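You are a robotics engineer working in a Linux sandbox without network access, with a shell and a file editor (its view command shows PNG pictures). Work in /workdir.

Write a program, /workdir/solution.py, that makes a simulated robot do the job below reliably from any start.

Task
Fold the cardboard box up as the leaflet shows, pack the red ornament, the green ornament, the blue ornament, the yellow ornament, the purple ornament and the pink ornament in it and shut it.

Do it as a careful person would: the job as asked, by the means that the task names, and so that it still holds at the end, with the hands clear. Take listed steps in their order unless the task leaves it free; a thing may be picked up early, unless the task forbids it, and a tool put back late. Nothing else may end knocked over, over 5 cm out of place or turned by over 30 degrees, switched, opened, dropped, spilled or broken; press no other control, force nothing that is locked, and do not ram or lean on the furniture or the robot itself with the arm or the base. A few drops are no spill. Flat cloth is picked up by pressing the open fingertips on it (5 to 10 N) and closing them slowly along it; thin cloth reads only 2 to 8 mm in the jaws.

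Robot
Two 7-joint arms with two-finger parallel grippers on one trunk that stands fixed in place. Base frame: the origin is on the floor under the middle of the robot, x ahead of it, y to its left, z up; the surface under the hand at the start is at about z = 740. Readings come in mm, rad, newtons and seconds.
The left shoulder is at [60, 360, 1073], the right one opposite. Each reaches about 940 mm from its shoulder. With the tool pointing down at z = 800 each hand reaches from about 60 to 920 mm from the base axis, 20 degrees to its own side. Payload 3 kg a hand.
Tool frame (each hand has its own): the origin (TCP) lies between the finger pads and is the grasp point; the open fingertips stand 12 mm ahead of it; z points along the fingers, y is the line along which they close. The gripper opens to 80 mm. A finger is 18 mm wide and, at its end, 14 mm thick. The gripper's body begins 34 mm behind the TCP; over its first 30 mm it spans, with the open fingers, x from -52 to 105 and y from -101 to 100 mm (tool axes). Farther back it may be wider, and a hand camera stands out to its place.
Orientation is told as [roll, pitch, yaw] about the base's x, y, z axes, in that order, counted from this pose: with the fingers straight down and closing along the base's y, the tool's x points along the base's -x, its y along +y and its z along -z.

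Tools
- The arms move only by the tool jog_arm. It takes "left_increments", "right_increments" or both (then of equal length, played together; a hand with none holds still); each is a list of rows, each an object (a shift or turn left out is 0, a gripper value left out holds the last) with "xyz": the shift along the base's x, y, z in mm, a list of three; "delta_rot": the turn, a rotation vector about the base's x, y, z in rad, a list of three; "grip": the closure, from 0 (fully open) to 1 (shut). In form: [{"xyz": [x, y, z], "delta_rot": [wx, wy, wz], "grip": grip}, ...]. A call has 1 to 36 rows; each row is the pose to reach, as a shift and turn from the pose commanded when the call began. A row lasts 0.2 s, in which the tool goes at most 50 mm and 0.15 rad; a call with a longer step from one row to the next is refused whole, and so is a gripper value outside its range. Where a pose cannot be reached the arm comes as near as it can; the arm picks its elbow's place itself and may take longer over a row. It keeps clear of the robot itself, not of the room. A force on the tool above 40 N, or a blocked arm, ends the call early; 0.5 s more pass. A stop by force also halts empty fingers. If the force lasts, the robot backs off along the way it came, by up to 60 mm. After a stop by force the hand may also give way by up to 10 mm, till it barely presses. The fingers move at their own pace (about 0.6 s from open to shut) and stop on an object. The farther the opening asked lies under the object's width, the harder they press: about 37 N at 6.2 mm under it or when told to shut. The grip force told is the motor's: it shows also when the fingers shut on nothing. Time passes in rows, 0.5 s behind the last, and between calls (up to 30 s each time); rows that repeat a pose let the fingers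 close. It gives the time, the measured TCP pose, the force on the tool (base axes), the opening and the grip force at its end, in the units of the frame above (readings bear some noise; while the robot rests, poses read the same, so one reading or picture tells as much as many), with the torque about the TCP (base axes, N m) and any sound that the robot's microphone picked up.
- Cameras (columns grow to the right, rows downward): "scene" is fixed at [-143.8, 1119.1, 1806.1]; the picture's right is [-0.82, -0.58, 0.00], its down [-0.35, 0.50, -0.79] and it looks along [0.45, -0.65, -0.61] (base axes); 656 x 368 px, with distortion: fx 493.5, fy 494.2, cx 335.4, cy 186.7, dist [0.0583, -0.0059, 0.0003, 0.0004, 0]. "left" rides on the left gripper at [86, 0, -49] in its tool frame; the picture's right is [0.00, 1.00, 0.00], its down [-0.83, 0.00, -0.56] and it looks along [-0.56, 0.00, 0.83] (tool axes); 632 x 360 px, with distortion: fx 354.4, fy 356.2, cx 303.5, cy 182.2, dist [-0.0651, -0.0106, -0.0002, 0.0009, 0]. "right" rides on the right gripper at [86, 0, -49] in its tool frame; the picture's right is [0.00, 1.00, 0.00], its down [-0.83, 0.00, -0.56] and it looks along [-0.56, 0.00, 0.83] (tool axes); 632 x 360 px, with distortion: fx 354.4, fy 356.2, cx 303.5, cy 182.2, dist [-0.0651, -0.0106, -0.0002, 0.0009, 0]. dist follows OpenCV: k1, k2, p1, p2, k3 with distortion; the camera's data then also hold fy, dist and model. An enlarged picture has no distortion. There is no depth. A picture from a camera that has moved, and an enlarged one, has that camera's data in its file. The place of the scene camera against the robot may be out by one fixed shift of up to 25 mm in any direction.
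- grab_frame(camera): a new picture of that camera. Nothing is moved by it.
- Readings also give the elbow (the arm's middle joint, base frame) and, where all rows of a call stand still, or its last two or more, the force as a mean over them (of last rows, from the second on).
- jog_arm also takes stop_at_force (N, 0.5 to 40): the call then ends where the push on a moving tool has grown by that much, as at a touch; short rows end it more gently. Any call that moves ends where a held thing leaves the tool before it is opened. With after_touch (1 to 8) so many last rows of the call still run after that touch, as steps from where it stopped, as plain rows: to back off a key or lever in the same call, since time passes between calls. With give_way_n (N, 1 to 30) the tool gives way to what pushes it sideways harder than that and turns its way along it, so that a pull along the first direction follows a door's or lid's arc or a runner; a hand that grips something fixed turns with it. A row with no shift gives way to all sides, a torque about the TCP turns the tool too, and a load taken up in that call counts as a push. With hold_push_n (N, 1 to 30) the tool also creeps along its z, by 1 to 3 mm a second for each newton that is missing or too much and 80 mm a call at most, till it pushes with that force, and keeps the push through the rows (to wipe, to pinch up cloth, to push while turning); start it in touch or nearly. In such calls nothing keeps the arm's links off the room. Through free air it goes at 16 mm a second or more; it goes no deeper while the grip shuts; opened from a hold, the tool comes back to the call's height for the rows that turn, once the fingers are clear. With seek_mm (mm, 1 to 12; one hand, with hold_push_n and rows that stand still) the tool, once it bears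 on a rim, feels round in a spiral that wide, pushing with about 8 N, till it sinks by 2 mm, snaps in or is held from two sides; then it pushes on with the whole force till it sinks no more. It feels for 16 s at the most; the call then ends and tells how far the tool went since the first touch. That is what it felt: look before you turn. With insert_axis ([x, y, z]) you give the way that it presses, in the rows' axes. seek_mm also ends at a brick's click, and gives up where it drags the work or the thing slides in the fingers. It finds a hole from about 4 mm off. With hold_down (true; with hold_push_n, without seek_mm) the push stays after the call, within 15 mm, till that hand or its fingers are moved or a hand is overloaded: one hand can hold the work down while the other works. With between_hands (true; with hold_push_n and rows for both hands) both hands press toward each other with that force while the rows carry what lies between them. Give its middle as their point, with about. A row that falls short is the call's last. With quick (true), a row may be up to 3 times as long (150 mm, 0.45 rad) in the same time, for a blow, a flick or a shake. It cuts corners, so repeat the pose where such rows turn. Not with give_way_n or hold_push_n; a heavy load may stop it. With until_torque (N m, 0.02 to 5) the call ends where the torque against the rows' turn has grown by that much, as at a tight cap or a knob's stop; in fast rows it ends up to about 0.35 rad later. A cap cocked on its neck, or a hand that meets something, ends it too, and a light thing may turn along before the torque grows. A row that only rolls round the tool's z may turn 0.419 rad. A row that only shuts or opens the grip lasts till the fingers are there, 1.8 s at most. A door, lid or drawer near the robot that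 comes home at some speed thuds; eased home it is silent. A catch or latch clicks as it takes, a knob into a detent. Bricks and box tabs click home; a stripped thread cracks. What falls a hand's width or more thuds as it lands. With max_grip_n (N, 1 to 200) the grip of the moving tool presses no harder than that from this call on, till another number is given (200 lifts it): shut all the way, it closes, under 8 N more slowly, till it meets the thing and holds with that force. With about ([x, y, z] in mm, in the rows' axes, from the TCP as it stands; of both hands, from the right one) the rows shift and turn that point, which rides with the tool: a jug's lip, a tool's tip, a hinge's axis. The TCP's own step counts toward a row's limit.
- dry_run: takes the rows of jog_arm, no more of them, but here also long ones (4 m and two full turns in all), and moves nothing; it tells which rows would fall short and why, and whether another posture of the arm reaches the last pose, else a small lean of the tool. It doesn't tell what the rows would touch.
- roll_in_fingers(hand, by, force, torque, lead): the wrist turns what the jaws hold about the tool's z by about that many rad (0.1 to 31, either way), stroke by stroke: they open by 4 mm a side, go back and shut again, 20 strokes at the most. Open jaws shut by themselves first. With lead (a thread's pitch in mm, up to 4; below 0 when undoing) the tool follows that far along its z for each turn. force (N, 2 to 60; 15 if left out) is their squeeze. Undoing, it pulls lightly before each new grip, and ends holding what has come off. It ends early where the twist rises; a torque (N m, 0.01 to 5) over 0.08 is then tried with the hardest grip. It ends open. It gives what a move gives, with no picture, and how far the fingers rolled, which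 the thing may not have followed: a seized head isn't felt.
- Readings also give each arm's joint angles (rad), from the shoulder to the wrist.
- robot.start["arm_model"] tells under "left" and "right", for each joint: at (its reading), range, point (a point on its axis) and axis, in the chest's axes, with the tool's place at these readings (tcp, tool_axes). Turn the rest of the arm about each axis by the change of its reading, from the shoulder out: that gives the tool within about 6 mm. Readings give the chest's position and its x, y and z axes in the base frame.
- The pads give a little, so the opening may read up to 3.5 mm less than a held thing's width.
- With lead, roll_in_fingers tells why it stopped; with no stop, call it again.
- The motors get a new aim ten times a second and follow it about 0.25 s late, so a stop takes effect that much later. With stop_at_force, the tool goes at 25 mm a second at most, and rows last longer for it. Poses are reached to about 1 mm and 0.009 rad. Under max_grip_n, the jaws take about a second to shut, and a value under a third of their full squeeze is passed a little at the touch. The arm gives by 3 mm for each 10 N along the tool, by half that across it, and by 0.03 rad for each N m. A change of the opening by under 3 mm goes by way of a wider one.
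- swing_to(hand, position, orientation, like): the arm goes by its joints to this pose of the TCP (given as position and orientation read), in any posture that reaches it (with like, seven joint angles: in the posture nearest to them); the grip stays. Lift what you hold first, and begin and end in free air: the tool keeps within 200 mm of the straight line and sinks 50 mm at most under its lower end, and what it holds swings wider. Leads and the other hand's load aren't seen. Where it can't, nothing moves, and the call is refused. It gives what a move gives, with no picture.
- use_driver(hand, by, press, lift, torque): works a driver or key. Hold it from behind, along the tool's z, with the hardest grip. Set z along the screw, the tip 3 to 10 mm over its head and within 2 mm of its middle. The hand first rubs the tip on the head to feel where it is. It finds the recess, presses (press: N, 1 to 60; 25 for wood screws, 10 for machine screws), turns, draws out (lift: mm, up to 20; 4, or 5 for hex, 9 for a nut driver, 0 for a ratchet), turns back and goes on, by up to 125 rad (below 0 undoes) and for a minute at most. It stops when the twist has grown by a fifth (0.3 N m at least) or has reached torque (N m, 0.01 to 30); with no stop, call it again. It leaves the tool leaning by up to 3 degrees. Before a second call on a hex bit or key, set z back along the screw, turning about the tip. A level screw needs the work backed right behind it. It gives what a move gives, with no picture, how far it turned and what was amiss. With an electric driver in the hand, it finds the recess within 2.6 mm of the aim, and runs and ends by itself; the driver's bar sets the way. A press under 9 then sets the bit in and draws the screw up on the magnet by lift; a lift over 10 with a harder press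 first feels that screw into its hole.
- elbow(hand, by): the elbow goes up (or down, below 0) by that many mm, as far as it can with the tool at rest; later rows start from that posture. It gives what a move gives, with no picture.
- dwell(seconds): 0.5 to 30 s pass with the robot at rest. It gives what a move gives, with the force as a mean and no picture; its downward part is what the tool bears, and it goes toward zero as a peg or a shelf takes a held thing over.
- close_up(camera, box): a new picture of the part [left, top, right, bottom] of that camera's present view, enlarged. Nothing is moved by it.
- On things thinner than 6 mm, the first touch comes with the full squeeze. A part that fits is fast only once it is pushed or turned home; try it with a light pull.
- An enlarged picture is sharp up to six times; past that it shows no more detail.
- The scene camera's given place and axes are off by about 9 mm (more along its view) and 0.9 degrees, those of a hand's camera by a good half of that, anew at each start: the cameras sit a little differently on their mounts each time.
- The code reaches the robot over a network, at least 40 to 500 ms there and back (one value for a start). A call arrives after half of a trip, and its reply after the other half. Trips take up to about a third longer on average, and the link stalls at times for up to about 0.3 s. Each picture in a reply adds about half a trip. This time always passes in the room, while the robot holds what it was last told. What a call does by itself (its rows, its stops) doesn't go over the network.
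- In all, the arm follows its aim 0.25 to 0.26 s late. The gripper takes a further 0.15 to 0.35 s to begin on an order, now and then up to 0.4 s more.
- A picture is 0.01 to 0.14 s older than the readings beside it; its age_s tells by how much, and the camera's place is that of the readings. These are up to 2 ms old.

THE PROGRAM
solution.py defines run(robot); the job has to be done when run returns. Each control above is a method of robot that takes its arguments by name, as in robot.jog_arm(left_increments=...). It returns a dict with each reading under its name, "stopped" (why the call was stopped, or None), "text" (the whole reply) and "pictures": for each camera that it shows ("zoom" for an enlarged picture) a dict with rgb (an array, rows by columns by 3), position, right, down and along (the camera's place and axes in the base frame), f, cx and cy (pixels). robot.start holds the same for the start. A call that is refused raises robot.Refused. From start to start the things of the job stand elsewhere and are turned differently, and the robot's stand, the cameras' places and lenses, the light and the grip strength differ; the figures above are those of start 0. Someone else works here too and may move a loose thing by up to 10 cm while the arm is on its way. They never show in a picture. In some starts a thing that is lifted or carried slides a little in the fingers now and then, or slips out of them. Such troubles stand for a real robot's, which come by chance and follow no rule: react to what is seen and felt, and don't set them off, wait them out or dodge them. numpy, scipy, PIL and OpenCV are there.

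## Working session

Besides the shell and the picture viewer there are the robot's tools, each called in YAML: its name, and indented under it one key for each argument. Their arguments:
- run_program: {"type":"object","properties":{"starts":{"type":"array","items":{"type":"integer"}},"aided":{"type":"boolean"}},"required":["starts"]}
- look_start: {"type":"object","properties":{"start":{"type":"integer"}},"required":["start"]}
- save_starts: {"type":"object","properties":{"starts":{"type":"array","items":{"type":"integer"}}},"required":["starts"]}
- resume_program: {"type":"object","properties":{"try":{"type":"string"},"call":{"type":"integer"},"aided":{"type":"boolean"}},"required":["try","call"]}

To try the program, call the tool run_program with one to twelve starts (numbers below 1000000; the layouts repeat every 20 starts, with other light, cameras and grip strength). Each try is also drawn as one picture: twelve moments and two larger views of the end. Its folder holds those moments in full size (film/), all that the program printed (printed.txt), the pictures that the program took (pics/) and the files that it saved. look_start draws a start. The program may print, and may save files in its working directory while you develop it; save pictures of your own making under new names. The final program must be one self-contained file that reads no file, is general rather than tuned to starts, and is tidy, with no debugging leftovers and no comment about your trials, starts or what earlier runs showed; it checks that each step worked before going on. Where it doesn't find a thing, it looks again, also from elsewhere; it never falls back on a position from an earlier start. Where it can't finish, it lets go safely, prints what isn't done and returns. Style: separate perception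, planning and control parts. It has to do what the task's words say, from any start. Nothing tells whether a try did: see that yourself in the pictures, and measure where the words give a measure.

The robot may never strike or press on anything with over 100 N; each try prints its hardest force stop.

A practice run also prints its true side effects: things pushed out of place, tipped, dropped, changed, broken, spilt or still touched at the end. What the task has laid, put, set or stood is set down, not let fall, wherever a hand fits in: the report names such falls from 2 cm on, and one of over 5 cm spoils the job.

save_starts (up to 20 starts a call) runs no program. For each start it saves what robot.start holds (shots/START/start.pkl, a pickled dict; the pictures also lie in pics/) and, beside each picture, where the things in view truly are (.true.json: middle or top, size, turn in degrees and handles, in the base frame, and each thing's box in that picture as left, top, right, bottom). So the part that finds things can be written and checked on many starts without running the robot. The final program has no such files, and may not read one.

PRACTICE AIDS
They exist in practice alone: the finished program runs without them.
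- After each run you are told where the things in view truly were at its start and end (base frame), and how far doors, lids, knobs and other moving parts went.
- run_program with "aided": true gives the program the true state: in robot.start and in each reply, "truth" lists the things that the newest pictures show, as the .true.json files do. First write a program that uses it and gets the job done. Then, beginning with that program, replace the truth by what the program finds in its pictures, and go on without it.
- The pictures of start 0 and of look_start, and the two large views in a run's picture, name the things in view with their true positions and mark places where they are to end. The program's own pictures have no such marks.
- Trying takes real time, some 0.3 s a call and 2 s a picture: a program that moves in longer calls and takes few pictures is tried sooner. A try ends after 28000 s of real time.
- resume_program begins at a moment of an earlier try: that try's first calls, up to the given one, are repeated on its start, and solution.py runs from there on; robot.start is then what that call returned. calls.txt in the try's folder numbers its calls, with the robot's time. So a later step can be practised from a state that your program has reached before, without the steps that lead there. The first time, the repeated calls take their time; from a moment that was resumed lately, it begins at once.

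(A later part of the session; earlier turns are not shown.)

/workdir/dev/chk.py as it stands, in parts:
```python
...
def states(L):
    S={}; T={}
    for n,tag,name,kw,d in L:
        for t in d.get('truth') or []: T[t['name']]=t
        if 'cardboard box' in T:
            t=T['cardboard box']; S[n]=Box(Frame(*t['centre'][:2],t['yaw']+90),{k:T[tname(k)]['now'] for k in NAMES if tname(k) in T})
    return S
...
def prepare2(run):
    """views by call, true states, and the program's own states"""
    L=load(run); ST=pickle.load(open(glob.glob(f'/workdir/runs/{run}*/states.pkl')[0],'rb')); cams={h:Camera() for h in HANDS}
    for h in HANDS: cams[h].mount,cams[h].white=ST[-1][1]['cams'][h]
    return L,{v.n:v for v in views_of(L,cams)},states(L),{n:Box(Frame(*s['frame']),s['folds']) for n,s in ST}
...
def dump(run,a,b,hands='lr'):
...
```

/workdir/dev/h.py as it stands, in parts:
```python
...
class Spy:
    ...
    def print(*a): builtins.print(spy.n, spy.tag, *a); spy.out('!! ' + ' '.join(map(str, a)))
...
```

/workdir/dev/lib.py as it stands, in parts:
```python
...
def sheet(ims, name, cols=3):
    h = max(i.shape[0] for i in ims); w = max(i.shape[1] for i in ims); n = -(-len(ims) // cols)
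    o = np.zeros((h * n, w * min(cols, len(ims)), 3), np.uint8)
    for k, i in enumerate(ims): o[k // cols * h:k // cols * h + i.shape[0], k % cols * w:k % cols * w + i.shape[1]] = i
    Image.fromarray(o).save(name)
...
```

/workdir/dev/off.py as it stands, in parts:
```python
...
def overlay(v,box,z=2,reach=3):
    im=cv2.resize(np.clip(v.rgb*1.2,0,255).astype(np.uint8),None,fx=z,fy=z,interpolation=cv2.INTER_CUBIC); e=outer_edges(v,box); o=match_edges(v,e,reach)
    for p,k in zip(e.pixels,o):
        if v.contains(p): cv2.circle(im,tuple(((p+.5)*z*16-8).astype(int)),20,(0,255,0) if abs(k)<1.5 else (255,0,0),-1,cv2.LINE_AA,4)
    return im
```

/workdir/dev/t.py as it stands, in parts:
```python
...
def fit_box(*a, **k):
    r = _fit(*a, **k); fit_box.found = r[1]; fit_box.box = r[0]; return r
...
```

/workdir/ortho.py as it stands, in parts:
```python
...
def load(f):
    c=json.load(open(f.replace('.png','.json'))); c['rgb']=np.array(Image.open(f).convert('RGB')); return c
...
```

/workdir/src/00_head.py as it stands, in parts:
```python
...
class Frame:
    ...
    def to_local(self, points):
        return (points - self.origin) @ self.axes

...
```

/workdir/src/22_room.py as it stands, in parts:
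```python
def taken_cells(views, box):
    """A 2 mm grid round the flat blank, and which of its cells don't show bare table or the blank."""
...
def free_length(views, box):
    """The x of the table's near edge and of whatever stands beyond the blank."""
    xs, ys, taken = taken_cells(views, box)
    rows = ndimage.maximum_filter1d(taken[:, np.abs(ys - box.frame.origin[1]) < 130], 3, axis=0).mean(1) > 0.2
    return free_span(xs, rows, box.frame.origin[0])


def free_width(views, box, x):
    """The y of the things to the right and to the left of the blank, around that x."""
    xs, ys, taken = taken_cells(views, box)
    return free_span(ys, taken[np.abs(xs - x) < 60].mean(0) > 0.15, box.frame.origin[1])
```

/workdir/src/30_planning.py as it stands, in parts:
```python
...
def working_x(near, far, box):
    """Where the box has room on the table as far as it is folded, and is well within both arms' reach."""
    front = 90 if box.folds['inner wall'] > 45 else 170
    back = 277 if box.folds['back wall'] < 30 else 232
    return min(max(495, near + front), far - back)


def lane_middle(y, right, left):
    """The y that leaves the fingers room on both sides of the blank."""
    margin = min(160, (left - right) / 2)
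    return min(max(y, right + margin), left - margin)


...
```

```bash
cd /workdir; cat > /tmp/a.py <<'E'
exec(open('/workdir/dev/chk.py').read())
for run in ('076_start20','076_start22','076_start24'):
    L=load(run); ns=[n for n,tag,name,kw,d in L if tag in ('lift_sides','crease_sides')]
    print(run); dump(run,ns[0],ns[0]+(24 if run!='076_start20' else 34))
    S=states(L); print([ (n,np.round(S[n].frame.origin[:2]).tolist(),round(S[n].frame.angle)) for n in ns[:36:4]])
E
timeout 200 python3 /tmp/a.py | grep -v swi | cut -c1-170; head -22 runs/076_start20/dev.txt | cut -c1-150;  head -14 runs/076_start22/dev.txt | cut -c1-150
```

```text
076_start20
19 jog l4r4  | l [ -2.3 140.3  90.2] o48.1 F[-1  0  0] | r [  -1.  -140.5   90.7] o48.2 F[ 1  0 -1]  
22 jog l11r11  | l [ -1.4 138.5   1.6] o47.7 F[-1  2  3] | r [  -0.5 -138.9    1.4] o48.0 F[ 0 -1  4]  
23 jog l33r33  | l [ -2.1 126.5  24.3] o48.1 F[0 0 0] | r [  -2.8 -127.4   22.9] o48.2 F[-1  0  0] rs13 ls15 stopped in row 26 (right hand): the force on the t
24 jog l2  | l [ -2.  126.6  24.3] o55.9 F[0 0 0] | r [  -2.3 -128.5   22.7] o48.2 F[-1  0  0] rs13 ls15 
25 jog l1  | l [ -1.4 125.5  63.2] o55.9 F[1 0 0] | r [  -2.1 -128.6   22.7] o48.2 F[0 0 0] rs13 ls15 
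26 jog r2  | l [ -1.2 125.2  63.7] o55.9 F[0 0 0] | r [  -2.3 -128.5   22.7] o56.0 F[0 0 0] rs13 ls15 
27 jog r1  | l [ -1.3 125.   63.9] o55.9 F[0 0 0] | r [  -1.3 -126.4   63.4] o56.0 F[0 1 0] ls15 rs13 
28 jog l5r5  | l [ 16.5 124.1 223.7] o80.1 F[0 1 0] | r [  18.4 -127.5  224. ] o79.9 F[ 0  0 -1] ls15 rs13 
33 jog l5r5  | l [ -0.1 139.8  70.1] o48.1 F[-1  0  0] | r [  -0.9 -141.    70.9] o47.8 F[0 0 0] ls15 rs13 
36 jog l21r21  | l [-3.6 30.9 27.5] o48.1 F[0 0 0] | r [  -1.2 -123.7   27.4] o47.8 F[0 0 0] rs30 ls65 lbe-1 
37 jog l6r6  | l [-3.  27.9 24.5] o48.1 F[ 1 -1  0] | r [  -0.7 -120.9   24.4] o47.8 F[0 0 0] rs30 ls65 lbe-1 
38 jog l6r6  | l [-2.5 23.7 21.8] o48.1 F[0 0 0] | r [  -1.7 -118.7   21.7] o47.8 F[0 0 0] rs28 ls65 lbe-1 
39 jog l6r6  | l [-3.5 18.  17.9] o48.1 F[1 0 1] | r [  -0.7 -119.    17.8] o47.8 F[ 1 -1  1] rs22 ls65 
40 jog l6r6  | l [-4.7 12.1 13.8] o48.1 F[-1  0 -1] | r [  -1.3 -120.6   14.8] o47.8 F[0 0 1] rs17 ls65 
41 jog l6r6  | l [-4.7  8.3 10.4] o48.1 F[ 0 -1  0] | r [  -0.1 -121.9   10.7] o47.8 F[0 0 0] rs14 ls65 bw1 
42 jog l4r4  | l [-4.7  8.3 10.4] o48.1 F[0 0 1] | r [  -0.1 -121.8   10.7] o47.8 F[0 0 2] rs14 ls65 bw1 
43 jog l4r4  | l [-4.7  8.3 10.4] o48.1 F[0 0 0] | r [  -0.1 -121.8   10.7] o47.8 F[ 0 -1  1] rs14 ls65 bw1 
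44 jog l8r8  | l [-7.6 59.2 69.4] o48.1 F[ 1 -1  0] | r [   2.7 -169.8   68.9] o47.8 F[0 0 0] ls65 rs22 lbe-1 
45 jog l5r5  | l [ 11.7  70.6 220.8] o80.0 F[0 0 0] | r [  22.2 -179.3  223.3] o80.0 F[1 0 0] ls65 lbe-1 rs22 
50 jog l3r3  | l [ 17.4 125.4 223.5] o80.0 F[ 0 -2  0] | r [  20.8 -126.7  222.8] o80.0 F[ 1 -1  0] ls65 rs22 lbe-1 
[(19, [501.0, 147.0], 0), (23, [503.0, 147.0], 0), (27, [503.0, 147.0], 0), (31, [503.0, 147.0], 0), (35, [503.0, 147.0], 0), (39, [505.0, 197.0], -1), (43, [506.0, 203.0
076_start22
19 jog l5r5  | l [  0.8 137.   91.5] o48.3 F[0 0 0] | r [   1.3 -138.1   89.4] o48.1 F[-1  0  0]  
22 jog l11r11  | l [  1.9 138.4   1.4] o48.0 F[-1  1  7] | r [  -0.1 -137.9    1.4] o48.2 F[ 0 -1  3]  
23 jog l33r33  | l [  0.9 136.2  49.6] o48.0 F[0 0 0] | r [  -0.7 -139.7   50.4] o48.0 F[0 0 0] ls27 rs23 
24 jog l5r5  | l [ 19.2 122.8 226.8] o79.9 F[ 0  0 -1] | r [  21.1 -126.6  222.3] o80.2 F[ 0 -1  0] rs23 ls27 
29 jog l5r5  | l [ -1.3 135.9  76.1] o48.0 F[0 0 0] | r [  -0.  -139.2   79.5] o48.1 F[0 0 0] ls27 rs23 
32 jog l21r21  | l [-2.  29.1 26. ] o48.0 F[0 0 0] | r [   1.  -124.4   27.6] o48.1 F[-1 -1  0] rs25 ls66 lfe-1 lbe-1 
33 jog l6r6  | l [-1.4 27.1 23.9] o48.0 F[ 0  0 -1] | r [   1.5 -121.2   24.3] o48.1 F[0 1 0] rs25 ls66 lfe-1 lbe-1 
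34 jog l6r6  | l [-1.1 24.4 20.3] o48.0 F[ 0  0 -1] | r [   1.4 -119.3   20.6] o48.1 F[ 0  1 -2] rs25 ls66 lbe-1 lfe-1 
35 jog l6r6  | l [-1.8 20.5 17.4] o48.0 F[-1  1  0] | r [   0.8 -118.3   18.5] o48.1 F[ 0  0 -1] rs23 ls65 lfe-1 
36 jog l6r6  | l [-2.  14.4 13.6] o48.0 F[0 1 0] | r [   0.3 -119.7   14.6] o48.1 F[0 1 1] rs17 ls65 lfe-1 
37 jog l6r6  | l [-2.4  9.4  9.6] o48.0 F[0 0 0] | r [   0.9 -119.8   11.1] o48.1 F[0 0 1] rs13 ls65 lfe-1 
38 jog l4r4  | l [-2.4  9.3  9.5] o48.0 F[ 1  0 -1] | r [   0.8 -119.8   11.1] o48.1 F[0 0 1] rs13 ls65 lfe-1 
39 jog l4r4  | l [-2.4  9.3  9.6] o48.0 F[0 0 0] | r [   0.8 -119.8   11.1] o48.1 F[0 0 2] rs13 ls65 lfe-1 
40 jog l8r8  | l [-1.8 59.6 70.6] o48.0 F[0 0 0] | r [   3.2 -168.9   71.9] o48.1 F[0 0 0] ls65 rs19 lfe-1 lbe-1 
41 jog l5r5  | l [ 17.6  68.9 220.5] o80.0 F[0 1 0] | r [  18.2 -176.7  224.7] o79.9 F[0 0 0] ls65 lbe-1 rs19 lfe-1 
[(19, [399.0, 146.0], 0), (23, [400.0, 147.0], 0), (27, [400.0, 147.0], 0), (31, [400.0, 147.0], 0), (35, [401.0, 195.0], -1), (39, [402.0, 202.0], -1), (43, [402.0, 201.
076_start24
19 jog l5r5  | l [ -0.3 138.4  89.4] o48.1 F[0 0 1] | r [  -2.1 -139.2   90.7] o48.0 F[0 0 0]  
22 jog l11r11  | l [  0.5 137.5   1.5] o48.1 F[-1  0  4] | r [  -1.6 -139.7    1.4] o47.8 F[0 0 3]  
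23 jog l33r33  | l [ -0.9 137.1  49.7] o48.1 F[1 0 0] | r [  -3.2 -138.6   49.6] o48.1 F[0 0 0] ls27 rs24 
24 jog l5r5  | l [ 17.7 125.5 224.4] o80.1 F[0 0 1] | r [  19.3 -126.   222.7] o80.2 F[-1  0  0] rs24 ls27 
29 jog l5r5  | l [  1.1 138.   78.5] o47.9 F[0 0 0] | r [  -0.6 -138.7   78.9] o47.9 F[0 0 0] ls27 rs24 
32 jog l21r21  | l [ 0.3 72.9 28.3] o48.1 F[1 2 2] | r [ -1.9 -83.5  28.3] o47.9 F[ 0 -3  3] rs118 ls132 
33 jog l6r6  | l [ 0.7 70.6 25.7] o48.1 F[1 6 4] | r [ -0.6 -78.7  25.6] o47.9 F[ 1 -3  2] rs128 ls138 lbe-4 lfe-4 
34 jog l6r6  | l [-0.4 68.1 23.6] o48.1 F[-2  5  8] | r [ -1.1 -76.   22.8] o48.3 F[-2 -3  4] rs136 ls143 lbe-13 rbe-2 lfe-13 rfe-2 
35 jog l6r6  | l [ 0.  66.8 21.5] o48.1 F[-2  8 12] | r [ -0.9 -74.5  20.9] o48.3 F[-3 -7  7] rs141 ls147 lbe-23 lfe-22 rbe-8 rfe-8 
36 jog l6r6  | l [ 0.1 65.4 19.8] o48.1 F[-2 11 18] | r [ -1.1 -72.8  19. ] o48.3 F[ -5 -10  13] rs145 ls151 lbe-34 lfe-33 rbe-18 rfe-18 
37 jog l6r6  | l [ 0.1 63.7 16.5] o48.1 F[ 0  8 17] | r [ -0.8 -71.7  17.4] o48.3 F[ -6 -14  19] rs149 ls156 lbe-54 lfe-54 rbe-29 rfe-29 
38 jog l4r4  | l [ 0.  62.8 14. ] o48.1 F[ 1  6 12] | r [ -0.7 -71.3  16.6] o48.3 F[ -4 -10  16] rs151 ls161 lbe-72 lfe-72 rbe-36 rfe-35 
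39 jog l4r4  | l [ 0.  62.7 13.8] o48.1 F[ 2  6 12] | r [ -0.7 -70.8  15.8] o48.3 F[ -3 -10  14] rs153 ls162 lbe-75 lfe-75 rbe-44 rfe-44 
40 jog l8r8  | l [  0.  111.5  69.1] o48.0 F[0 0 0] | r [  -1.6 -118.8   69.9] o48.3 F[ 0 -1  0] ls94 rs89 lbe-38 lfe-37 rbe-19 rfe-18 
41 jog l5r5  | l [ 16.9 121.6 223.5] o80.3 F[0 1 0] | r [  18.3 -127.5  220.6] o80.0 F[0 0 0] rs89 ls94 lbe-38 rbe-19 lfe-37 rfe-18 
[(19, [409.0, 160.0], 0), (23, [410.0, 160.0], 0), (27, [410.0, 160.0], 0), (31, [410.0, 160.0], 0), (35, [410.0, 163.0], 0), (39, [410.0, 163.0], 0), (43, [410.0, 162.0]
== survey
== square_up
 11   12s check found 0.98 err [-0.8  0.4] -0.6
 18   25s look lr  found 0.99 err [-1.3 -0.4] 0.1
== lift_sides
 21   27s check found 1.00 err [-1.4  0. ] 0.0
  # 23 stopped in row 26 (right hand): the force on the tool passed its limit at 40 N (the readings are from after the stop); the commanded pose is no
!! Try 1: the arm was stopped: stopped in row 26 (right hand): the force on the tool passed its limit at 40 N (the readings are from after the stop); 
 32   44s look lr ls 14/15 rs 12/13 found 0.90 err [-1.5 -0.5] 0.0
== crease_sides
 35   48s check found 0.88 err [-1.3 -0.5] -0.0
 49   72s look lr ls 65/65 rs 21/22 lfe 0/-0 lbe 0/-1 rfe -1/0 rbe -2/0 found 0.81 err [-1.  -0.8] 0.4
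!! Try 1: the left side stands at 65 degrees.
 54   82s look lr ls 61/65 rs 22/22 lfe 1/-0 lbe 0/-1 rfe 0/0 rbe 0/0 found 0.84 err [-1.1 -0.4] 0.4
 57   90s check found 0.60 err [-1.1 -8.5] 1.9
!! Try 2: the box is not where it was.
 66   99s look lr ls 61/65 rs 22/22 lfe 1/-0 lbe 0/-1 rfe 0/0 rbe 0/0 found 0.81 err [-1.1 -0.3] 0.4
 69  107s check found 0.60 err [-0.9 -8.9] 1.9
!! Try 3: the box is not where it was.
 78  116s look lr ls 60/65 rs 22/22 lfe 0/-0 lbe 0/-1 rfe 1/0 rbe -1/0 found 0.82 err [-1.1 -0.7] 0.4
 81  124s check found 0.61 err [ -0.8 -10. ] 1.9
!! Try 4: the box is not where it was.
== survey
== square_up
 11   13s check found 0.95 err [0.4 0.2] -0.3
 18   30s look lr  found 1.00 err [ 0.8 -0.4] -0.3
== lift_sides
 21   33s check found 1.00 err [ 0.6 -0.4] -0.4
 28   49s look lr ls 27/27 rs 22/23 found 0.88 err [ 0.2 -0.4] -0.2
== crease_sides
 31   53s check found 0.78 err [-0.3 -0.8] -0.3
 45   80s look lr ls 66/65 rs 16/19 lfe -2/-1 lbe -2/-1 rfe -1/0 rbe -1/0 found 0.81 err [-0.1 -1.2] 0.2
!! Try 1: the left side stands at 66 degrees.
 50   91s look lr ls 65/65 rs 18/19 lfe -1/-1 lbe 0/-1 rfe 0/0 rbe 0/0 found 0.82 err [-0.3 -0.5] 0.0
 53  100s check found 0.63 err [-0.5 -8.1] 0.9
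!! Try 2: the box is not where it was.
```

```bash
cd /workdir; cat src/20_perception.py
```

```text
# ======================================================================================
# Perception
# ======================================================================================

CARD_TINT = 0.4                                 # how much redder than the table the card is, as log(red / blue)
FOUND, WELL_FOUND = 0.5, 0.6                    # shares of the box's outline


def sample(image, pixels, outside=0.0):
    """Values of an image between its pixels."""
    flat = pixels.reshape(-1, 2).astype(np.float32)
    padded = np.resize(flat, (math.ceil(max(len(flat), 1) / 1000), 1000, 2))
    values = cv2.remap(image, padded, None, cv2.INTER_LINEAR, borderValue=[outside] * 3)
    return values.reshape(-1, *image.shape[2:])[:len(flat)].reshape(*pixels.shape[:-1], *image.shape[2:])


def first_hit(eye, rays, solids):
    """For each ray the index of the nearest convex solid that it meets (-1 for none) and how far that is."""
    planes = solids.astype(np.float32)
    slope = planes[..., :3] @ rays.T.astype(np.float32)
    slope[np.abs(slope) < 1e-9] = 1e-9
    reach = (planes[..., 3] - planes[..., :3] @ eye.astype(np.float32))[..., None] / slope
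    enter = np.where(slope < 0, reach, 0).max(1).clip(0)
    leave = np.where(slope > 0, reach, np.inf).min(1)
    depth = np.where(enter < leave, enter, np.inf)
    nearest = depth.min(0)
    return np.where(np.isfinite(nearest), depth.argmin(0), -1), nearest


class Camera:
    """What is learnt about a hand camera: how it sits on its mount and how it shows the table's white."""

    def __init__(self):
        self.mount, self.white = np.zeros(6), None


class View:
    """A picture without distortion, with its camera and with the hands that hide parts of it."""

    def __init__(self, picture, camera, hands):
        self.camera, self.hands = camera, hands + (0, 0, 0, 5)
        self.place = vec(*picture['position'])
        self.axes = np.stack([unit(vec(*picture[name])) for name in ('right', 'down', 'along')], 1)
        self.focal, self.centre = vec(picture['f'], picture.get('fy', picture['f'])), vec(picture['cx'], picture['cy'])
        matrix = vec((self.focal[0], 0, self.centre[0]), (0, self.focal[1], self.centre[1]), (0, 0, 1))
        rgb = cv2.undistort(np.ascontiguousarray(picture['rgb']), matrix, vec(*picture.get('dist', [0] * 5)))
        self.size = vec(*rgb.shape[1::-1])
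        self.rgb = cv2.GaussianBlur(rgb.astype(np.float32), (0, 0), 0.7)
        logs = np.log(self.rgb + 6)
        if camera.white is None:
            bright = logs[logs[..., 2] > np.percentile(logs[..., 2], 80)]
            camera.white = np.median(bright - bright.mean(1, keepdims=True), 0)
        self.logs = logs - camera.white
        self.light, self.tint = self.logs.mean(2), self.logs[..., 0] - self.logs[..., 2]
        green = 2 * self.logs[..., 1] - self.logs[..., 0] - self.logs[..., 2]
        self.chroma = np.dstack([self.tint, green])
        self.card = np.clip(self.tint / CARD_TINT * 2 - 0.5, 0, 1) * np.clip((0.4 - np.abs(green)) / 0.16, 0, 1)
        ridges = cv2.morphologyEx(self.light, cv2.MORPH_BLACKHAT, cv2.getStructuringElement(cv2.MORPH_ELLIPSE, (9, 9)))
        self.ridges = cv2.GaussianBlur(ridges, (0, 0), 1)

    def eye(self):
        mount = self.camera.mount
        return self.place + self.axes @ mount[:3], self.axes @ Rotation.from_rotvec(np.radians(mount[3:])).as_matrix()

    def project(self, points):
        place, axes = self.eye()
        local = (points - place) @ axes
        return local[..., :2] / np.maximum(local[..., 2:], 1) * self.focal + self.centre

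    def rays(self, pixels):
        flat = (pixels - self.centre) / self.focal
        return unit(np.concatenate([flat, np.ones_like(flat[..., :1])], -1)) @ self.eye()[1].T

    def at_height(self, pixels, z):
        place, rays = self.eye()[0], self.rays(pixels)
        return place + rays * (z - place[2]) / np.minimum(rays[..., 2:], -1e-3)

    def contains(self, pixels, margin=3):
        return np.all((pixels > margin) & (pixels < self.size - 1 - margin), -1)

    def meets(self, pixels, box=None):
        """What each pixel shows and how far off: a panel's index, a higher one for a hand, or -1."""
        solids = self.hands if box is None else np.concatenate([moved_solids(PANEL_SOLIDS, *box.placements()), self.hands])
        return first_hit(self.eye()[0], self.rays(pixels), solids)


Edges = namedtuple('Edges', 'panels points pixels normals')


def projected_edges(view, box):
    """The outline points in a picture: the middle of the card's edge, how squarely the camera
    sees that edge, and the Edges at its outer rim.  A normal is a pixel long, or about a mm if that is more."""
    axes, shifts = (x[EDGE_PANEL] for x in box.placements())
    middle, along, out = (np.einsum('nij,nj->ni', axes, x) for x in (EDGE_POINT, EDGE_ALONG, EDGE_OUT))
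    middle += shifts
    pixels = view.project(middle)
    normals = unit(view.project(middle + along) - pixels + 1e-9)[:, ::-1] * (1, -1)
    normals *= np.sign(np.sum(normals * (view.project(middle + out) - pixels), 1))[:, None]
    normals *= np.clip(330 / np.linalg.norm(middle - view.eye()[0], axis=1, keepdims=True), 1, 4)
    face = np.sign(np.sum(normals * (view.project(middle + axes[..., 2]) - pixels), 1))[:, None]
    rim = Edges(EDGE_PANEL, EDGE_POINT + PLY * face * W, view.project(middle + PLY * face * axes[..., 2]), normals)
    return middle, np.sum(out * unit(view.eye()[0] - middle), 1), rim


def outer_edges(view, box):
    """The points of the box's outline against the background, with their normals in the picture."""
    edges = projected_edges(view, box)[2]
    for offset in (1.0, 4.0):
        free = view.meets(edges.pixels + offset * edges.normals, box)[0] < 0
        edges = Edges(*[x[free] for x in edges])
    return edges


def match_edges(view, edges, reach):
    """How far along its normal each outline point finds card ending against the table; nan where it doesn't."""
    steps = np.arange(-reach - 3, reach + 3.01, 0.5)
    pixels = edges.pixels[:, None] + steps[:, None] * edges.normals[:, None]
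    card, blue = sample(view.card, pixels, np.nan), sample(view.rgb[..., 2], pixels, np.nan)
    rise = np.nan_to_num((blue[:, 2:] - blue[:, :-2])[:, 4:-4] / (blue[:, 10:] + 10))
    ends = np.nan_to_num(card[:, :-10] - card[:, 10:])
    steps = steps[5:-5]
    score = np.where(ends > 0.35, rise, 0) * np.exp(-0.5 * (steps / (reach + 1)) ** 2)
    best, rows = score[:, 1:-1].argmax(1) + 1, np.arange(len(score))
    before, peak, after = (rise[rows, best + k] for k in (-1, 0, 1))
    offset = steps[best] + 0.25 * np.clip((before - after) / np.minimum(before - 2 * peak + after, -1e-6), -2, 2)
    return np.where(score[rows, best] > 0.04, offset, np.nan)


def fit_box(views, box, unsure=(), cameras=(), reaches=(12, 7, 4, 3)):
    """Fits the box's outline to the views by its place, its raised folds and the given cameras' mounts.

    The folds named as unsure may change much, the others little.  Returns the box and the share of
    its outline that was found where it should be.
    """
    folds = [name for name, panel in PANELS.items()
             if name in unsure or abs(box.folds[name]) > 5 or name == 'lid' and box.folds[panel.parent] > 5]

    def build(values):
        for k, camera in enumerate(cameras):
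            camera.mount = values[3 + len(folds) + 6 * k:][:6]
        return Box(Frame(*values[:3]), {**box.folds, **dict(zip(folds, values[3:]))})

    def places(values, matches):
        state = build(values)
        return np.concatenate([np.sum(view.project(state.locate(e.panels, e.points)) * e.normals, 1)
                               / np.sum(e.normals ** 2, 1) for view, e in matches])

    start = vec(*box.frame.origin[:2], box.frame.angle, *[box.folds[name] for name in folds], *[0] * 6 * len(cameras))
    spread = vec(30, 30, 10, *[12 if name in unsure else 2 for name in folds], *[3, 3, 3, .3, .3, .3] * len(cameras))
    values, found = start.copy(), 0.0
    values[3 + len(folds):] = np.ravel([camera.mount for camera in cameras])
    for reach in reaches:
        state = build(values)
        matches = [(view, outer_edges(view, state)) for view in views]
        matches = [(view, Edges(*[x[view.contains(e.pixels)] for x in e])) for view, e in matches]
        offsets = np.concatenate([match_edges(view, e, reach) for view, e in matches])
        good = np.isfinite(offsets)
        if good.sum() < 12:
            return box, 0.0
        now = places(values, matches)
        slopes = np.stack([(places(values + 0.01 * step, matches) - now) / 0.01 for step in np.eye(len(values))], 1)[good]
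        change = np.zeros(len(values))
        for scale in np.geomspace(reach / 2, max(reach / 8, 0.5), 5):
            weighted = slopes.T / (1 + ((offsets[good] - slopes @ change) / scale) ** 2) / (3 * scale ** 2)
            change = np.linalg.solve(weighted @ slopes + np.diag(spread ** -2),
                                     weighted @ offsets[good] + (start - values) / spread ** 2)
        values = values + change
        found = np.sum(np.abs(offsets[good] - slopes @ change) < 1.5) / len(offsets)
    return build(values), found


def search_box(views, box, span, turns):
    """The place, within the span and the turns of the given one, where the box's outline fits best."""
    shifts = np.stack(np.meshgrid(*[np.arange(-span, span + 1, 14.0)] * 2, [0]), -1).reshape(-1, 1, 3)
    angles = np.arange(-turns, turns + 1, 4.0)
    scores = np.zeros((len(angles), len(shifts)))
    for view in views:
        card = cv2.GaussianBlur(view.card, (0, 0), 3)
        edges = outer_edges(view, box)
        edges = Edges(*[x[::max(len(x) // 100, 1)] for x in edges])
        for k, angle in enumerate(angles):
            pixels = view.project(box.placed(box.frame.moved(angle=angle)).locate(edges.panels, edges.points) + shifts)
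            step = sample(card, pixels - 9 * edges.normals, np.nan) - sample(card, pixels + 9 * edges.normals, np.nan)
            scores[k] += np.nansum(step, 1)
    k, shift = np.unravel_index(scores.argmax(), scores.shape)
    return box.placed(Frame(*(box.frame.origin + shifts[shift, 0])[:2], box.frame.angle + angles[k]))


def edge_evidence(view, box):
    """How well the picture bears out the edges: as card ending against the table, or as dark cut lines."""
    middle, facing, rim = projected_edges(view, box)
    pixels = view.project(middle)
    shown = view.contains(pixels) & (view.meets(pixels, box)[1] > np.linalg.norm(middle - view.eye()[0], axis=1) - 6)
    inner, outer = (rim.pixels + side * 2 * rim.normals for side in (-1, 1))
    alone = view.meets(outer, box)[0] < 0
    dark = np.minimum(sample(view.ridges, pixels) / 0.2, 1.5) * np.clip(facing * 2, 0, 1)
    step = np.minimum(np.abs(sample(view.light, outer) - sample(view.light, inner)) / 0.5, 1)
    card = sample(view.card, inner)
    seen = np.where(alone, np.maximum(card - sample(view.card, outer), 0) * (1 + step) / 2, step / 2)
    return np.sum(shown * (alone | EDGE_IS_CUT) * (np.maximum(seen, dark) + card - 1.3))


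def coverage(view, box):
    """How much more card than other things the box would cover in the picture."""
    pixels = np.mgrid[4:view.size[0] - 4:8, 4:view.size[1] - 4:8].reshape(2, -1).T
    shown = view.meets(pixels, box)[0]
    return np.sum(sample(view.card, pixels[(shown >= 0) & (shown < len(NAMES))]) - 0.5)


def search_lid(views, box):
    """The angles of the back wall and the lid, roughly, at which the box covers the most card."""
    states = [box.folded({'back wall': wall, 'lid': lid}) for wall, lid in product(range(0, 91, 9), repeat=2)]
    return max(states, key=lambda state: sum(coverage(view, state) for view in views))


def measure_fold(views, box, name):
    """The angle at which the panel fits the views best."""
    def evidence(angle):
        state = box.folded({name: angle})
        return sum(edge_evidence(view, state) + coverage(view, state) for view in views)

    rough = max(range(-40, 131, 3) if 'ear' in name else range(-3, 116, 3), key=evidence)
    return max(rough + np.arange(-2.0, 2.1), key=evidence)


def track_box(views, box, expected, held):
    """Finds the box near where it was and measures the folds for which an angle is expected."""
    def better(*fits):
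        return max(fits, key=lambda fit: fit[1])

    fit = fit_box(views, box.folded(expected))
    if fit[1] < WELL_FOUND and not held:
        fit = better(fit, fit_box(views, search_box(views, fit[0], 112, 32)))
    if 'lid' in expected:
        hinges = ('back wall', 'lid')
        fit = better(*[fit_box(views, start, hinges) for start in (fit[0], search_lid(views, fit[0]))])
    box = fit[0]
    carriers = [fold for fold in expected if any(PANELS[other].parent == fold for other in expected)]
    for fold in [*expected, *carriers]:
        box = box.folded({fold: measure_fold(views, box, fold)})
    return fit_box(views, box) if expected else fit
```

```bash
cd /workdir; cat > /tmp/a.py <<'E'
exec(open('/workdir/dev/chk.py').read())
L,Vs,S,ST=prepare2('076_start20')
print([n for n in Vs if 45<n<60],[n for n in ST if 45<n<60])
b=ST[54]
sheet([overlay(Vs[n],b,1) for n in (56,57)],cols=2)
for n in (56,57):
    for bb in (b,S[n]):
        r,f=fit_box([Vs[n]],bb); print(n,f,S[n].frame.to_local(r.frame.origin))
E
timeout 200 python3 /tmp/a.py
```

```text
[48, 49, 53, 54, 56, 57] [49, 54, 57]
56 0.7701863354037267 [-0.68 -8.55  0.  ]
56 0.7875 [-0.62 -8.55  0.  ]
57 0.4 [-0.61 -3.01  0.  ]
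57 0.4 [-0.45 -3.12  0.  ]
```

View /workdir/m.png

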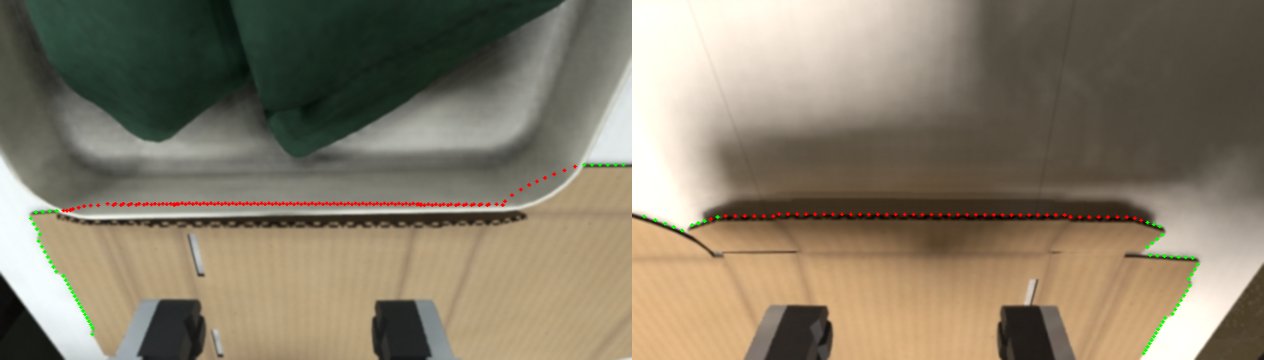

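```bash
cd /workdir; cat src/22_room.py; head -20 runs/076_start25/dev.txt | cut -c1-140; head -8 runs/076_start26/dev.txt | cut -c1-140; cat > /tmp/a.py <<'E'
exec(open('/workdir/dev/chk.py').read())
L,Vs,S,ST=prepare2('076_start25')
print(pickle.load(open('/workdir/runs/076_start25/states.pkl','rb'))[0][1]['room'])
dump('076_start25',9,36)
print([ (n,np.round(S[n].frame.origin[:2]).tolist(),round(S[n].frame.angle)) for n in range(9,37,2)])
dump('076_start26',9,13)
E
timeout 200 python3 /tmp/a.py | grep -v swi
```

```text
def taken_cells(views, box):
    """A 2 mm grid round the flat blank, and which of its cells don't show bare table or the blank."""
    xs, ys = box.frame.origin[0] + np.arange(-260, 420, 2.0), box.frame.origin[1] + np.arange(-220, 221, 2.0)
    cells = np.stack(np.broadcast_arrays(xs[:, None], ys, TABLE_Z), -1)
    blank = np.zeros(cells.shape[:2], np.uint8)
    for panel in PANELS.values():
        corners = box.frame.to_base(np.pad(panel.outline, ((0, 0), (0, 1))))
        cv2.fillConvexPoly(blank, np.int32((corners[:, 1::-1] - (ys[0], xs[0])) / 2 + 0.5), 1)
    blank, near_blank = (ndimage.maximum_filter(blank, size) > 0 for size in (5, 15))
    seen, taken = np.zeros_like(blank), np.zeros_like(blank)
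    for view in views:
        pixels = view.project(cells)
        shown = view.contains(pixels, 8) & ~blank
        shown[shown] = view.meets(pixels[shown])[0] < 0
        tint, light = sample(cv2.GaussianBlur(view.tint, (0, 0), 1), pixels), sample(view.light, pixels)
        table = shown & near_blank
        taken |= shown & ((np.abs(tint - np.median(tint[table])) > 0.05) | (light < np.median(light[table]) - 1)
                          | (ndimage.grey_closing(light, 5) - light > 0.15))
        seen |= shown
    return xs, ys, ~blank & (~seen | ndimage.binary_opening(taken, np.ones((2, 2))))


def free_span(places, taken, inside):
    return places[taken & (places < inside)].max(initial=places[0]), places[taken & (places > inside)].min(initial=places[-1])


def free_length(views, box):
    """The x of the table's near edge and of whatever stands beyond the blank."""
    xs, ys, taken = taken_cells(views, box)
    rows = ndimage.maximum_filter1d(taken[:, np.abs(ys - box.frame.origin[1]) < 130], 3, axis=0).mean(1) > 0.2
    return free_span(xs, rows, box.frame.origin[0])


def free_width(views, box, x):
    """The y of the things to the right and to the left of the blank, around that x."""
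    xs, ys, taken = taken_cells(views, box)
    return free_span(ys, taken[np.abs(xs - x) < 60].mean(0) > 0.15, box.frame.origin[1])
== survey
== square_up
 11   14s check found 0.98 err [-0.   0.1] 0.3
 19   41s look lr  found 0.75 err [-0.4 -0.1] 0.4
!! Try 1: the blank did not come along.
 24   46s look lr  found 0.75 err [-0.3 -0.2] 0.4
 27   49s check found 0.65 err [-0.2 -0.1] 0.4
 34   61s look lr  found 0.73 err [ 0.3 -0.2] 0.2
== lift_sides
 37   64s check found 0.67 err [ 0.6 -0.4] 0.1
 44   80s look lr ls 0/-0 rs 1/-0 found 0.68 err [-0.6 -0.2] 0.6
!! Try 1: the left side stands at 0 degrees.
 49   86s look lr ls 1/-0 rs 0/-0 found 0.70 err [-0.5 -0.2] 0.6
 52   90s check found 0.63 err [-0.5 -0.1] 0.6
 59  101s look lr  found 0.73 err [ 0.3 -0.1] 0.1
 62  104s check found 0.68 err [0.4 0.1] 0.0
 69  119s look lr ls 2/0 rs 0/0 found 0.67 err [-0.1 -0. ] -0.1
!! Try 2: the left side stands at 2 degrees.
 74  126s look lr ls 1/0 rs 0/0 found 0.69 err [ 0.  -0.2] -0.1
 77  130s check found 0.62 err [0. 0.] -0.1
== survey
== square_up
 11   10s check found 0.80 err [-0.7 -1. ] 0.3
  # 14 stopped in row 2 (left hand): the force on the tool passed its limit at 40 N (the readings are from after the stop); the commanded po
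!! Try 1: the arm was stopped: stopped in row 2 (left hand): the force on the tool passed its limit at 40 N (the readings are from after the
 23   32s look lr  found 1.00 err [ 0.2 -0.8] 0.2
 26   34s check found 0.99 err [ 0.1 -1. ] 0.2
 33   45s look lr  found 1.00 err [-0.6 -0.1] -0.7
(np.float64(413.1266063435229), np.float64(747.1266063435229), np.float64(150.03755858570136))
9 jog l5r5  | l [ -1.4 115.8  89.6] o48.1 F[0 0 0] | r [   0.1 -114.    91.8] o48.1 F[-1  1  0]  
12 jog l11r11  | l [  0.1 114.4   4.5] o48.0 F[1 2 6] | r [   0.6 -114.3    4.5] o47.5 F[-3 -1  6]  
13 jog l36r36  | l [ -2.6 113.5   4.2] o47.8 F[3 2 8] | r [ -25.7 -114.9    4.4] o47.6 F[ 1 -2  7]  
14 jog l33r33  | l [-15.5 113.    4.3] o47.3 F[1 0 9] | r [ -43.2 -114.4    4.4] o47.7 F[5 0 7]  
15 jog l6r6  | l [ -3.6 122.3 222.4] o79.9 F[ 0 -1 -1] | r [ -16.6 -125.9  220.5] o79.9 F[ 0 -1  0]  
20 jog l2r2  | l [ 18.7 125.9 223. ] o79.9 F[-1  1  0] | r [  19.2 -124.3  223.5] o79.9 F[-2  1  0]  
25 jog l4r4  | l [ -2.2 117.2  92.4] o48.0 F[0 0 1] | r [   1.  -113.8   92.3] o47.8 F[ 1 -1  0]  
28 jog l11r11  | l [ -0.6 114.7   4.2] o48.0 F[-2  2  9] | r [   0.6 -114.4    4.4] o47.8 F[ 0 -1  3]  
29 jog l17r17  | l [ -3.4 114.7   4.3] o47.8 F[2 1 7] | r [  -8.3 -115.2    4.3] o47.2 F[ 4 -2  7]  
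30 jog l6r6  | l [ 14.8 125.1 222.6] o80.2 F[1 1 0] | r [  14.1 -124.9  222.7] o79.9 F[ 2  0 -1]  
35 jog l4r4  | l [  1.3 138.1  90.2] o47.9 F[1 1 0] | r [  -0.5 -138.9   92. ] o47.9 F[-1  1  0]  
[(9, [609.0, 150.0], 13), (11, [609.0, 150.0], 13), (13, [568.0, 151.0], 2), (15, [500.0, 152.0], 3), (17, [500.0, 152.0], 3), (19, [500.0, 152.0], 3), (21, [500.0, 152.0], 3), (23, [500.0, 152.0], 3), (25, [500.0, 152.0], 3), (27, [500.0, 152.0], 3), (29, [477.0, 150.0], 0), (31, [476.0, 150.0], 0), (33, [476.0, 150.0], 0), (35, [476.0, 150.0], 0)]
9 jog l5r5  | l [ -2.6 114.2  92.2] o47.8 F[ 0 -1  0] | r [   4.3 -116.8   91.2] o47.8 F[0 0 0]  
12 jog l11r11  | l [ -0.9 113.9   4.3] o47.4 F[-2  2  8] | r [   0.6 -115.7    4.2] o47.8 F[-2 -3  8]  
13 jog l36r36  | l [ -5.  114.5   4.4] o47.7 F[-3 -1 10] | r [  17.7 -112.3    4.5] o47.8 F[-4  0  9]  
```

```bash
cd /workdir; cat > /tmp/a.py <<'E'
exec(open('/workdir/dev/chk.py').read())
L,Vs,S,ST=prepare2('076_start25')
dump('076_start25',38,40)
vs=[Vs[n] for n in sorted(Vs)[:5]]; print([v.n for v in vs])
xs,ys,t=taken_cells(vs,S[8])
im=np.uint8(t[::-1,::-1]*255)
sheet([cv2.resize(im,None,fx=1,fy=1),np.uint8(vs[1].rgb),np.uint8(Vs[43].rgb),np.uint8(vs[0].rgb),np.uint8(vs[2].rgb),np.uint8(Vs[44].rgb)],cols=3,scale=.75)
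E
timeout 200 python3 /tmp/a.py | grep -v swi
```

```text
38 jog l11r11  | l [ -0.3 138.4   1.5] o47.6 F[-1  2  6] | r [   1.2 -138.5    4.9] o48.4 F[-1 -4 13]  
39 jog l33r33  | l [ -1.7 143.6  50.1] o47.9 F[0 0 1] | r [   0.2 -130.6   50.7] o48.1 F[0 0 0]  
40 jog l5r5  | l [ 20.4 132.9 221.9] o79.9 F[0 0 0] | r [  20.9 -118.   223.2] o80.2 F[ 1  1 -1]  
[2, 4, 5, 7, 8]
```

View /workdir/m.png

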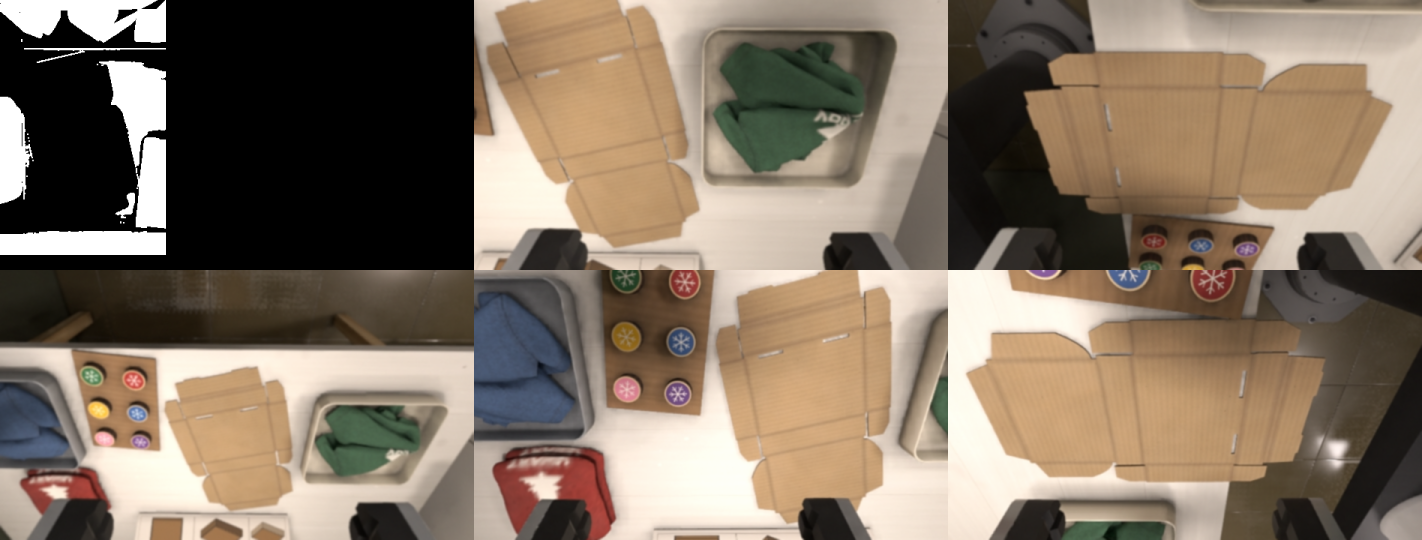

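```bash
cd /workdir; cat > /tmp/a.py <<'E'
exec(open('/workdir/dev/chk.py').read())
ims=[]
for run in ['076_start%d'%k for k in (20,21,22,24,25,26,27,28)]+['070_start%d'%k for k in (0,3,9)]:
    L,Vs,S,ST=prepare2(run)
    vs=[Vs[n] for n in sorted(Vs)[:5]]; b=S[8]
    xs,ys,t=taken_cells(vs,b); t2=taken_cells(vs[1:3],b)[2]
    near,far=free_length(vs,b); x=working_x(near,far,b); r,l=free_width(vs[1:3],b,x)
    T={t['name']:t for n,_,_,_,d in L[:9] for t in d.get('truth') or []}
    bd=[t for k,t in T.items() if 'board' in k and 'cardboard' not in k]
    print(run,np.round(b.frame.origin[:2]),round(b.frame.angle),'near %.0f far %.0f x %.0f right %.0f left %.0f y %.0f'%(near,far,x,r,l,lane_middle(b.frame.origin[1],r,l)))
    ims.append(np.dstack([np.uint8(t[::-1,::-1]*255),np.uint8(t2[::-1,::-1]*255),np.uint8(t2[::-1,::-1]*255)]))
    ims[-1][:,:2]=(0,0,255)
print(list(T)[:40])
sheet(ims,cols=6)
E
timeout 500 python3 /tmp/a.py | cut -c1-600
```

```text
076_start20 [513. 139.] 1 near 313 far 783 x 495 right -13 left 313 y 147
076_start21 [458. 119.] -12 near 264 far 736 x 459 right -43 left 261 y 109
076_start22 [386. 134.] 18 near 212 far 678 x 401 right -14 left 314 y 146
076_start24 [391. 154.] 8 near 213 far 689 x 412 right 8 left 312 y 160
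076_start25 [609. 150.] 13 near 413 far 747 x 470 right 148 left 152 y 150
076_start26 [388. 148.] -13 near 254 far 740 x 463 right -8 left 310 y 151
076_start27 [459. 135.] 10 near 263 far 735 x 458 right 5 left 313 y 159
076_start28 [412. 119.] -5 near 262 far 734 x 457 right -47 left 261 y 107
070_start0 [513. 139.] 1 near 313 far 783 x 495 right -13 left 311 y 147
070_start3 [524. 150.] -6 near 314 far 792 x 495 right -10 left 312 y 150
070_start9 [432. 150.] 12 near 262 far 736 x 459 right -4 left 314 y 155
['cardboard box', 'red ornament', 'cardboard box inside', 'green ornament', 'blue ornament', 'yellow ornament', 'purple ornament', 'pink ornament', 'cardboard box back wall', 'blue t-shirt', 'folded red t-shirt', 'cardboard box lid', 'cardboard box left back ear', 'grey tray', 'cardboard box left lid wing', 'drying board', 'cardboard box right side', 'cardboard box right back ear', 'cardboard box right front ear', 'green t-shirt', 'cardboard box left side', 'cardboard box left front ear', 'cream tray']
```

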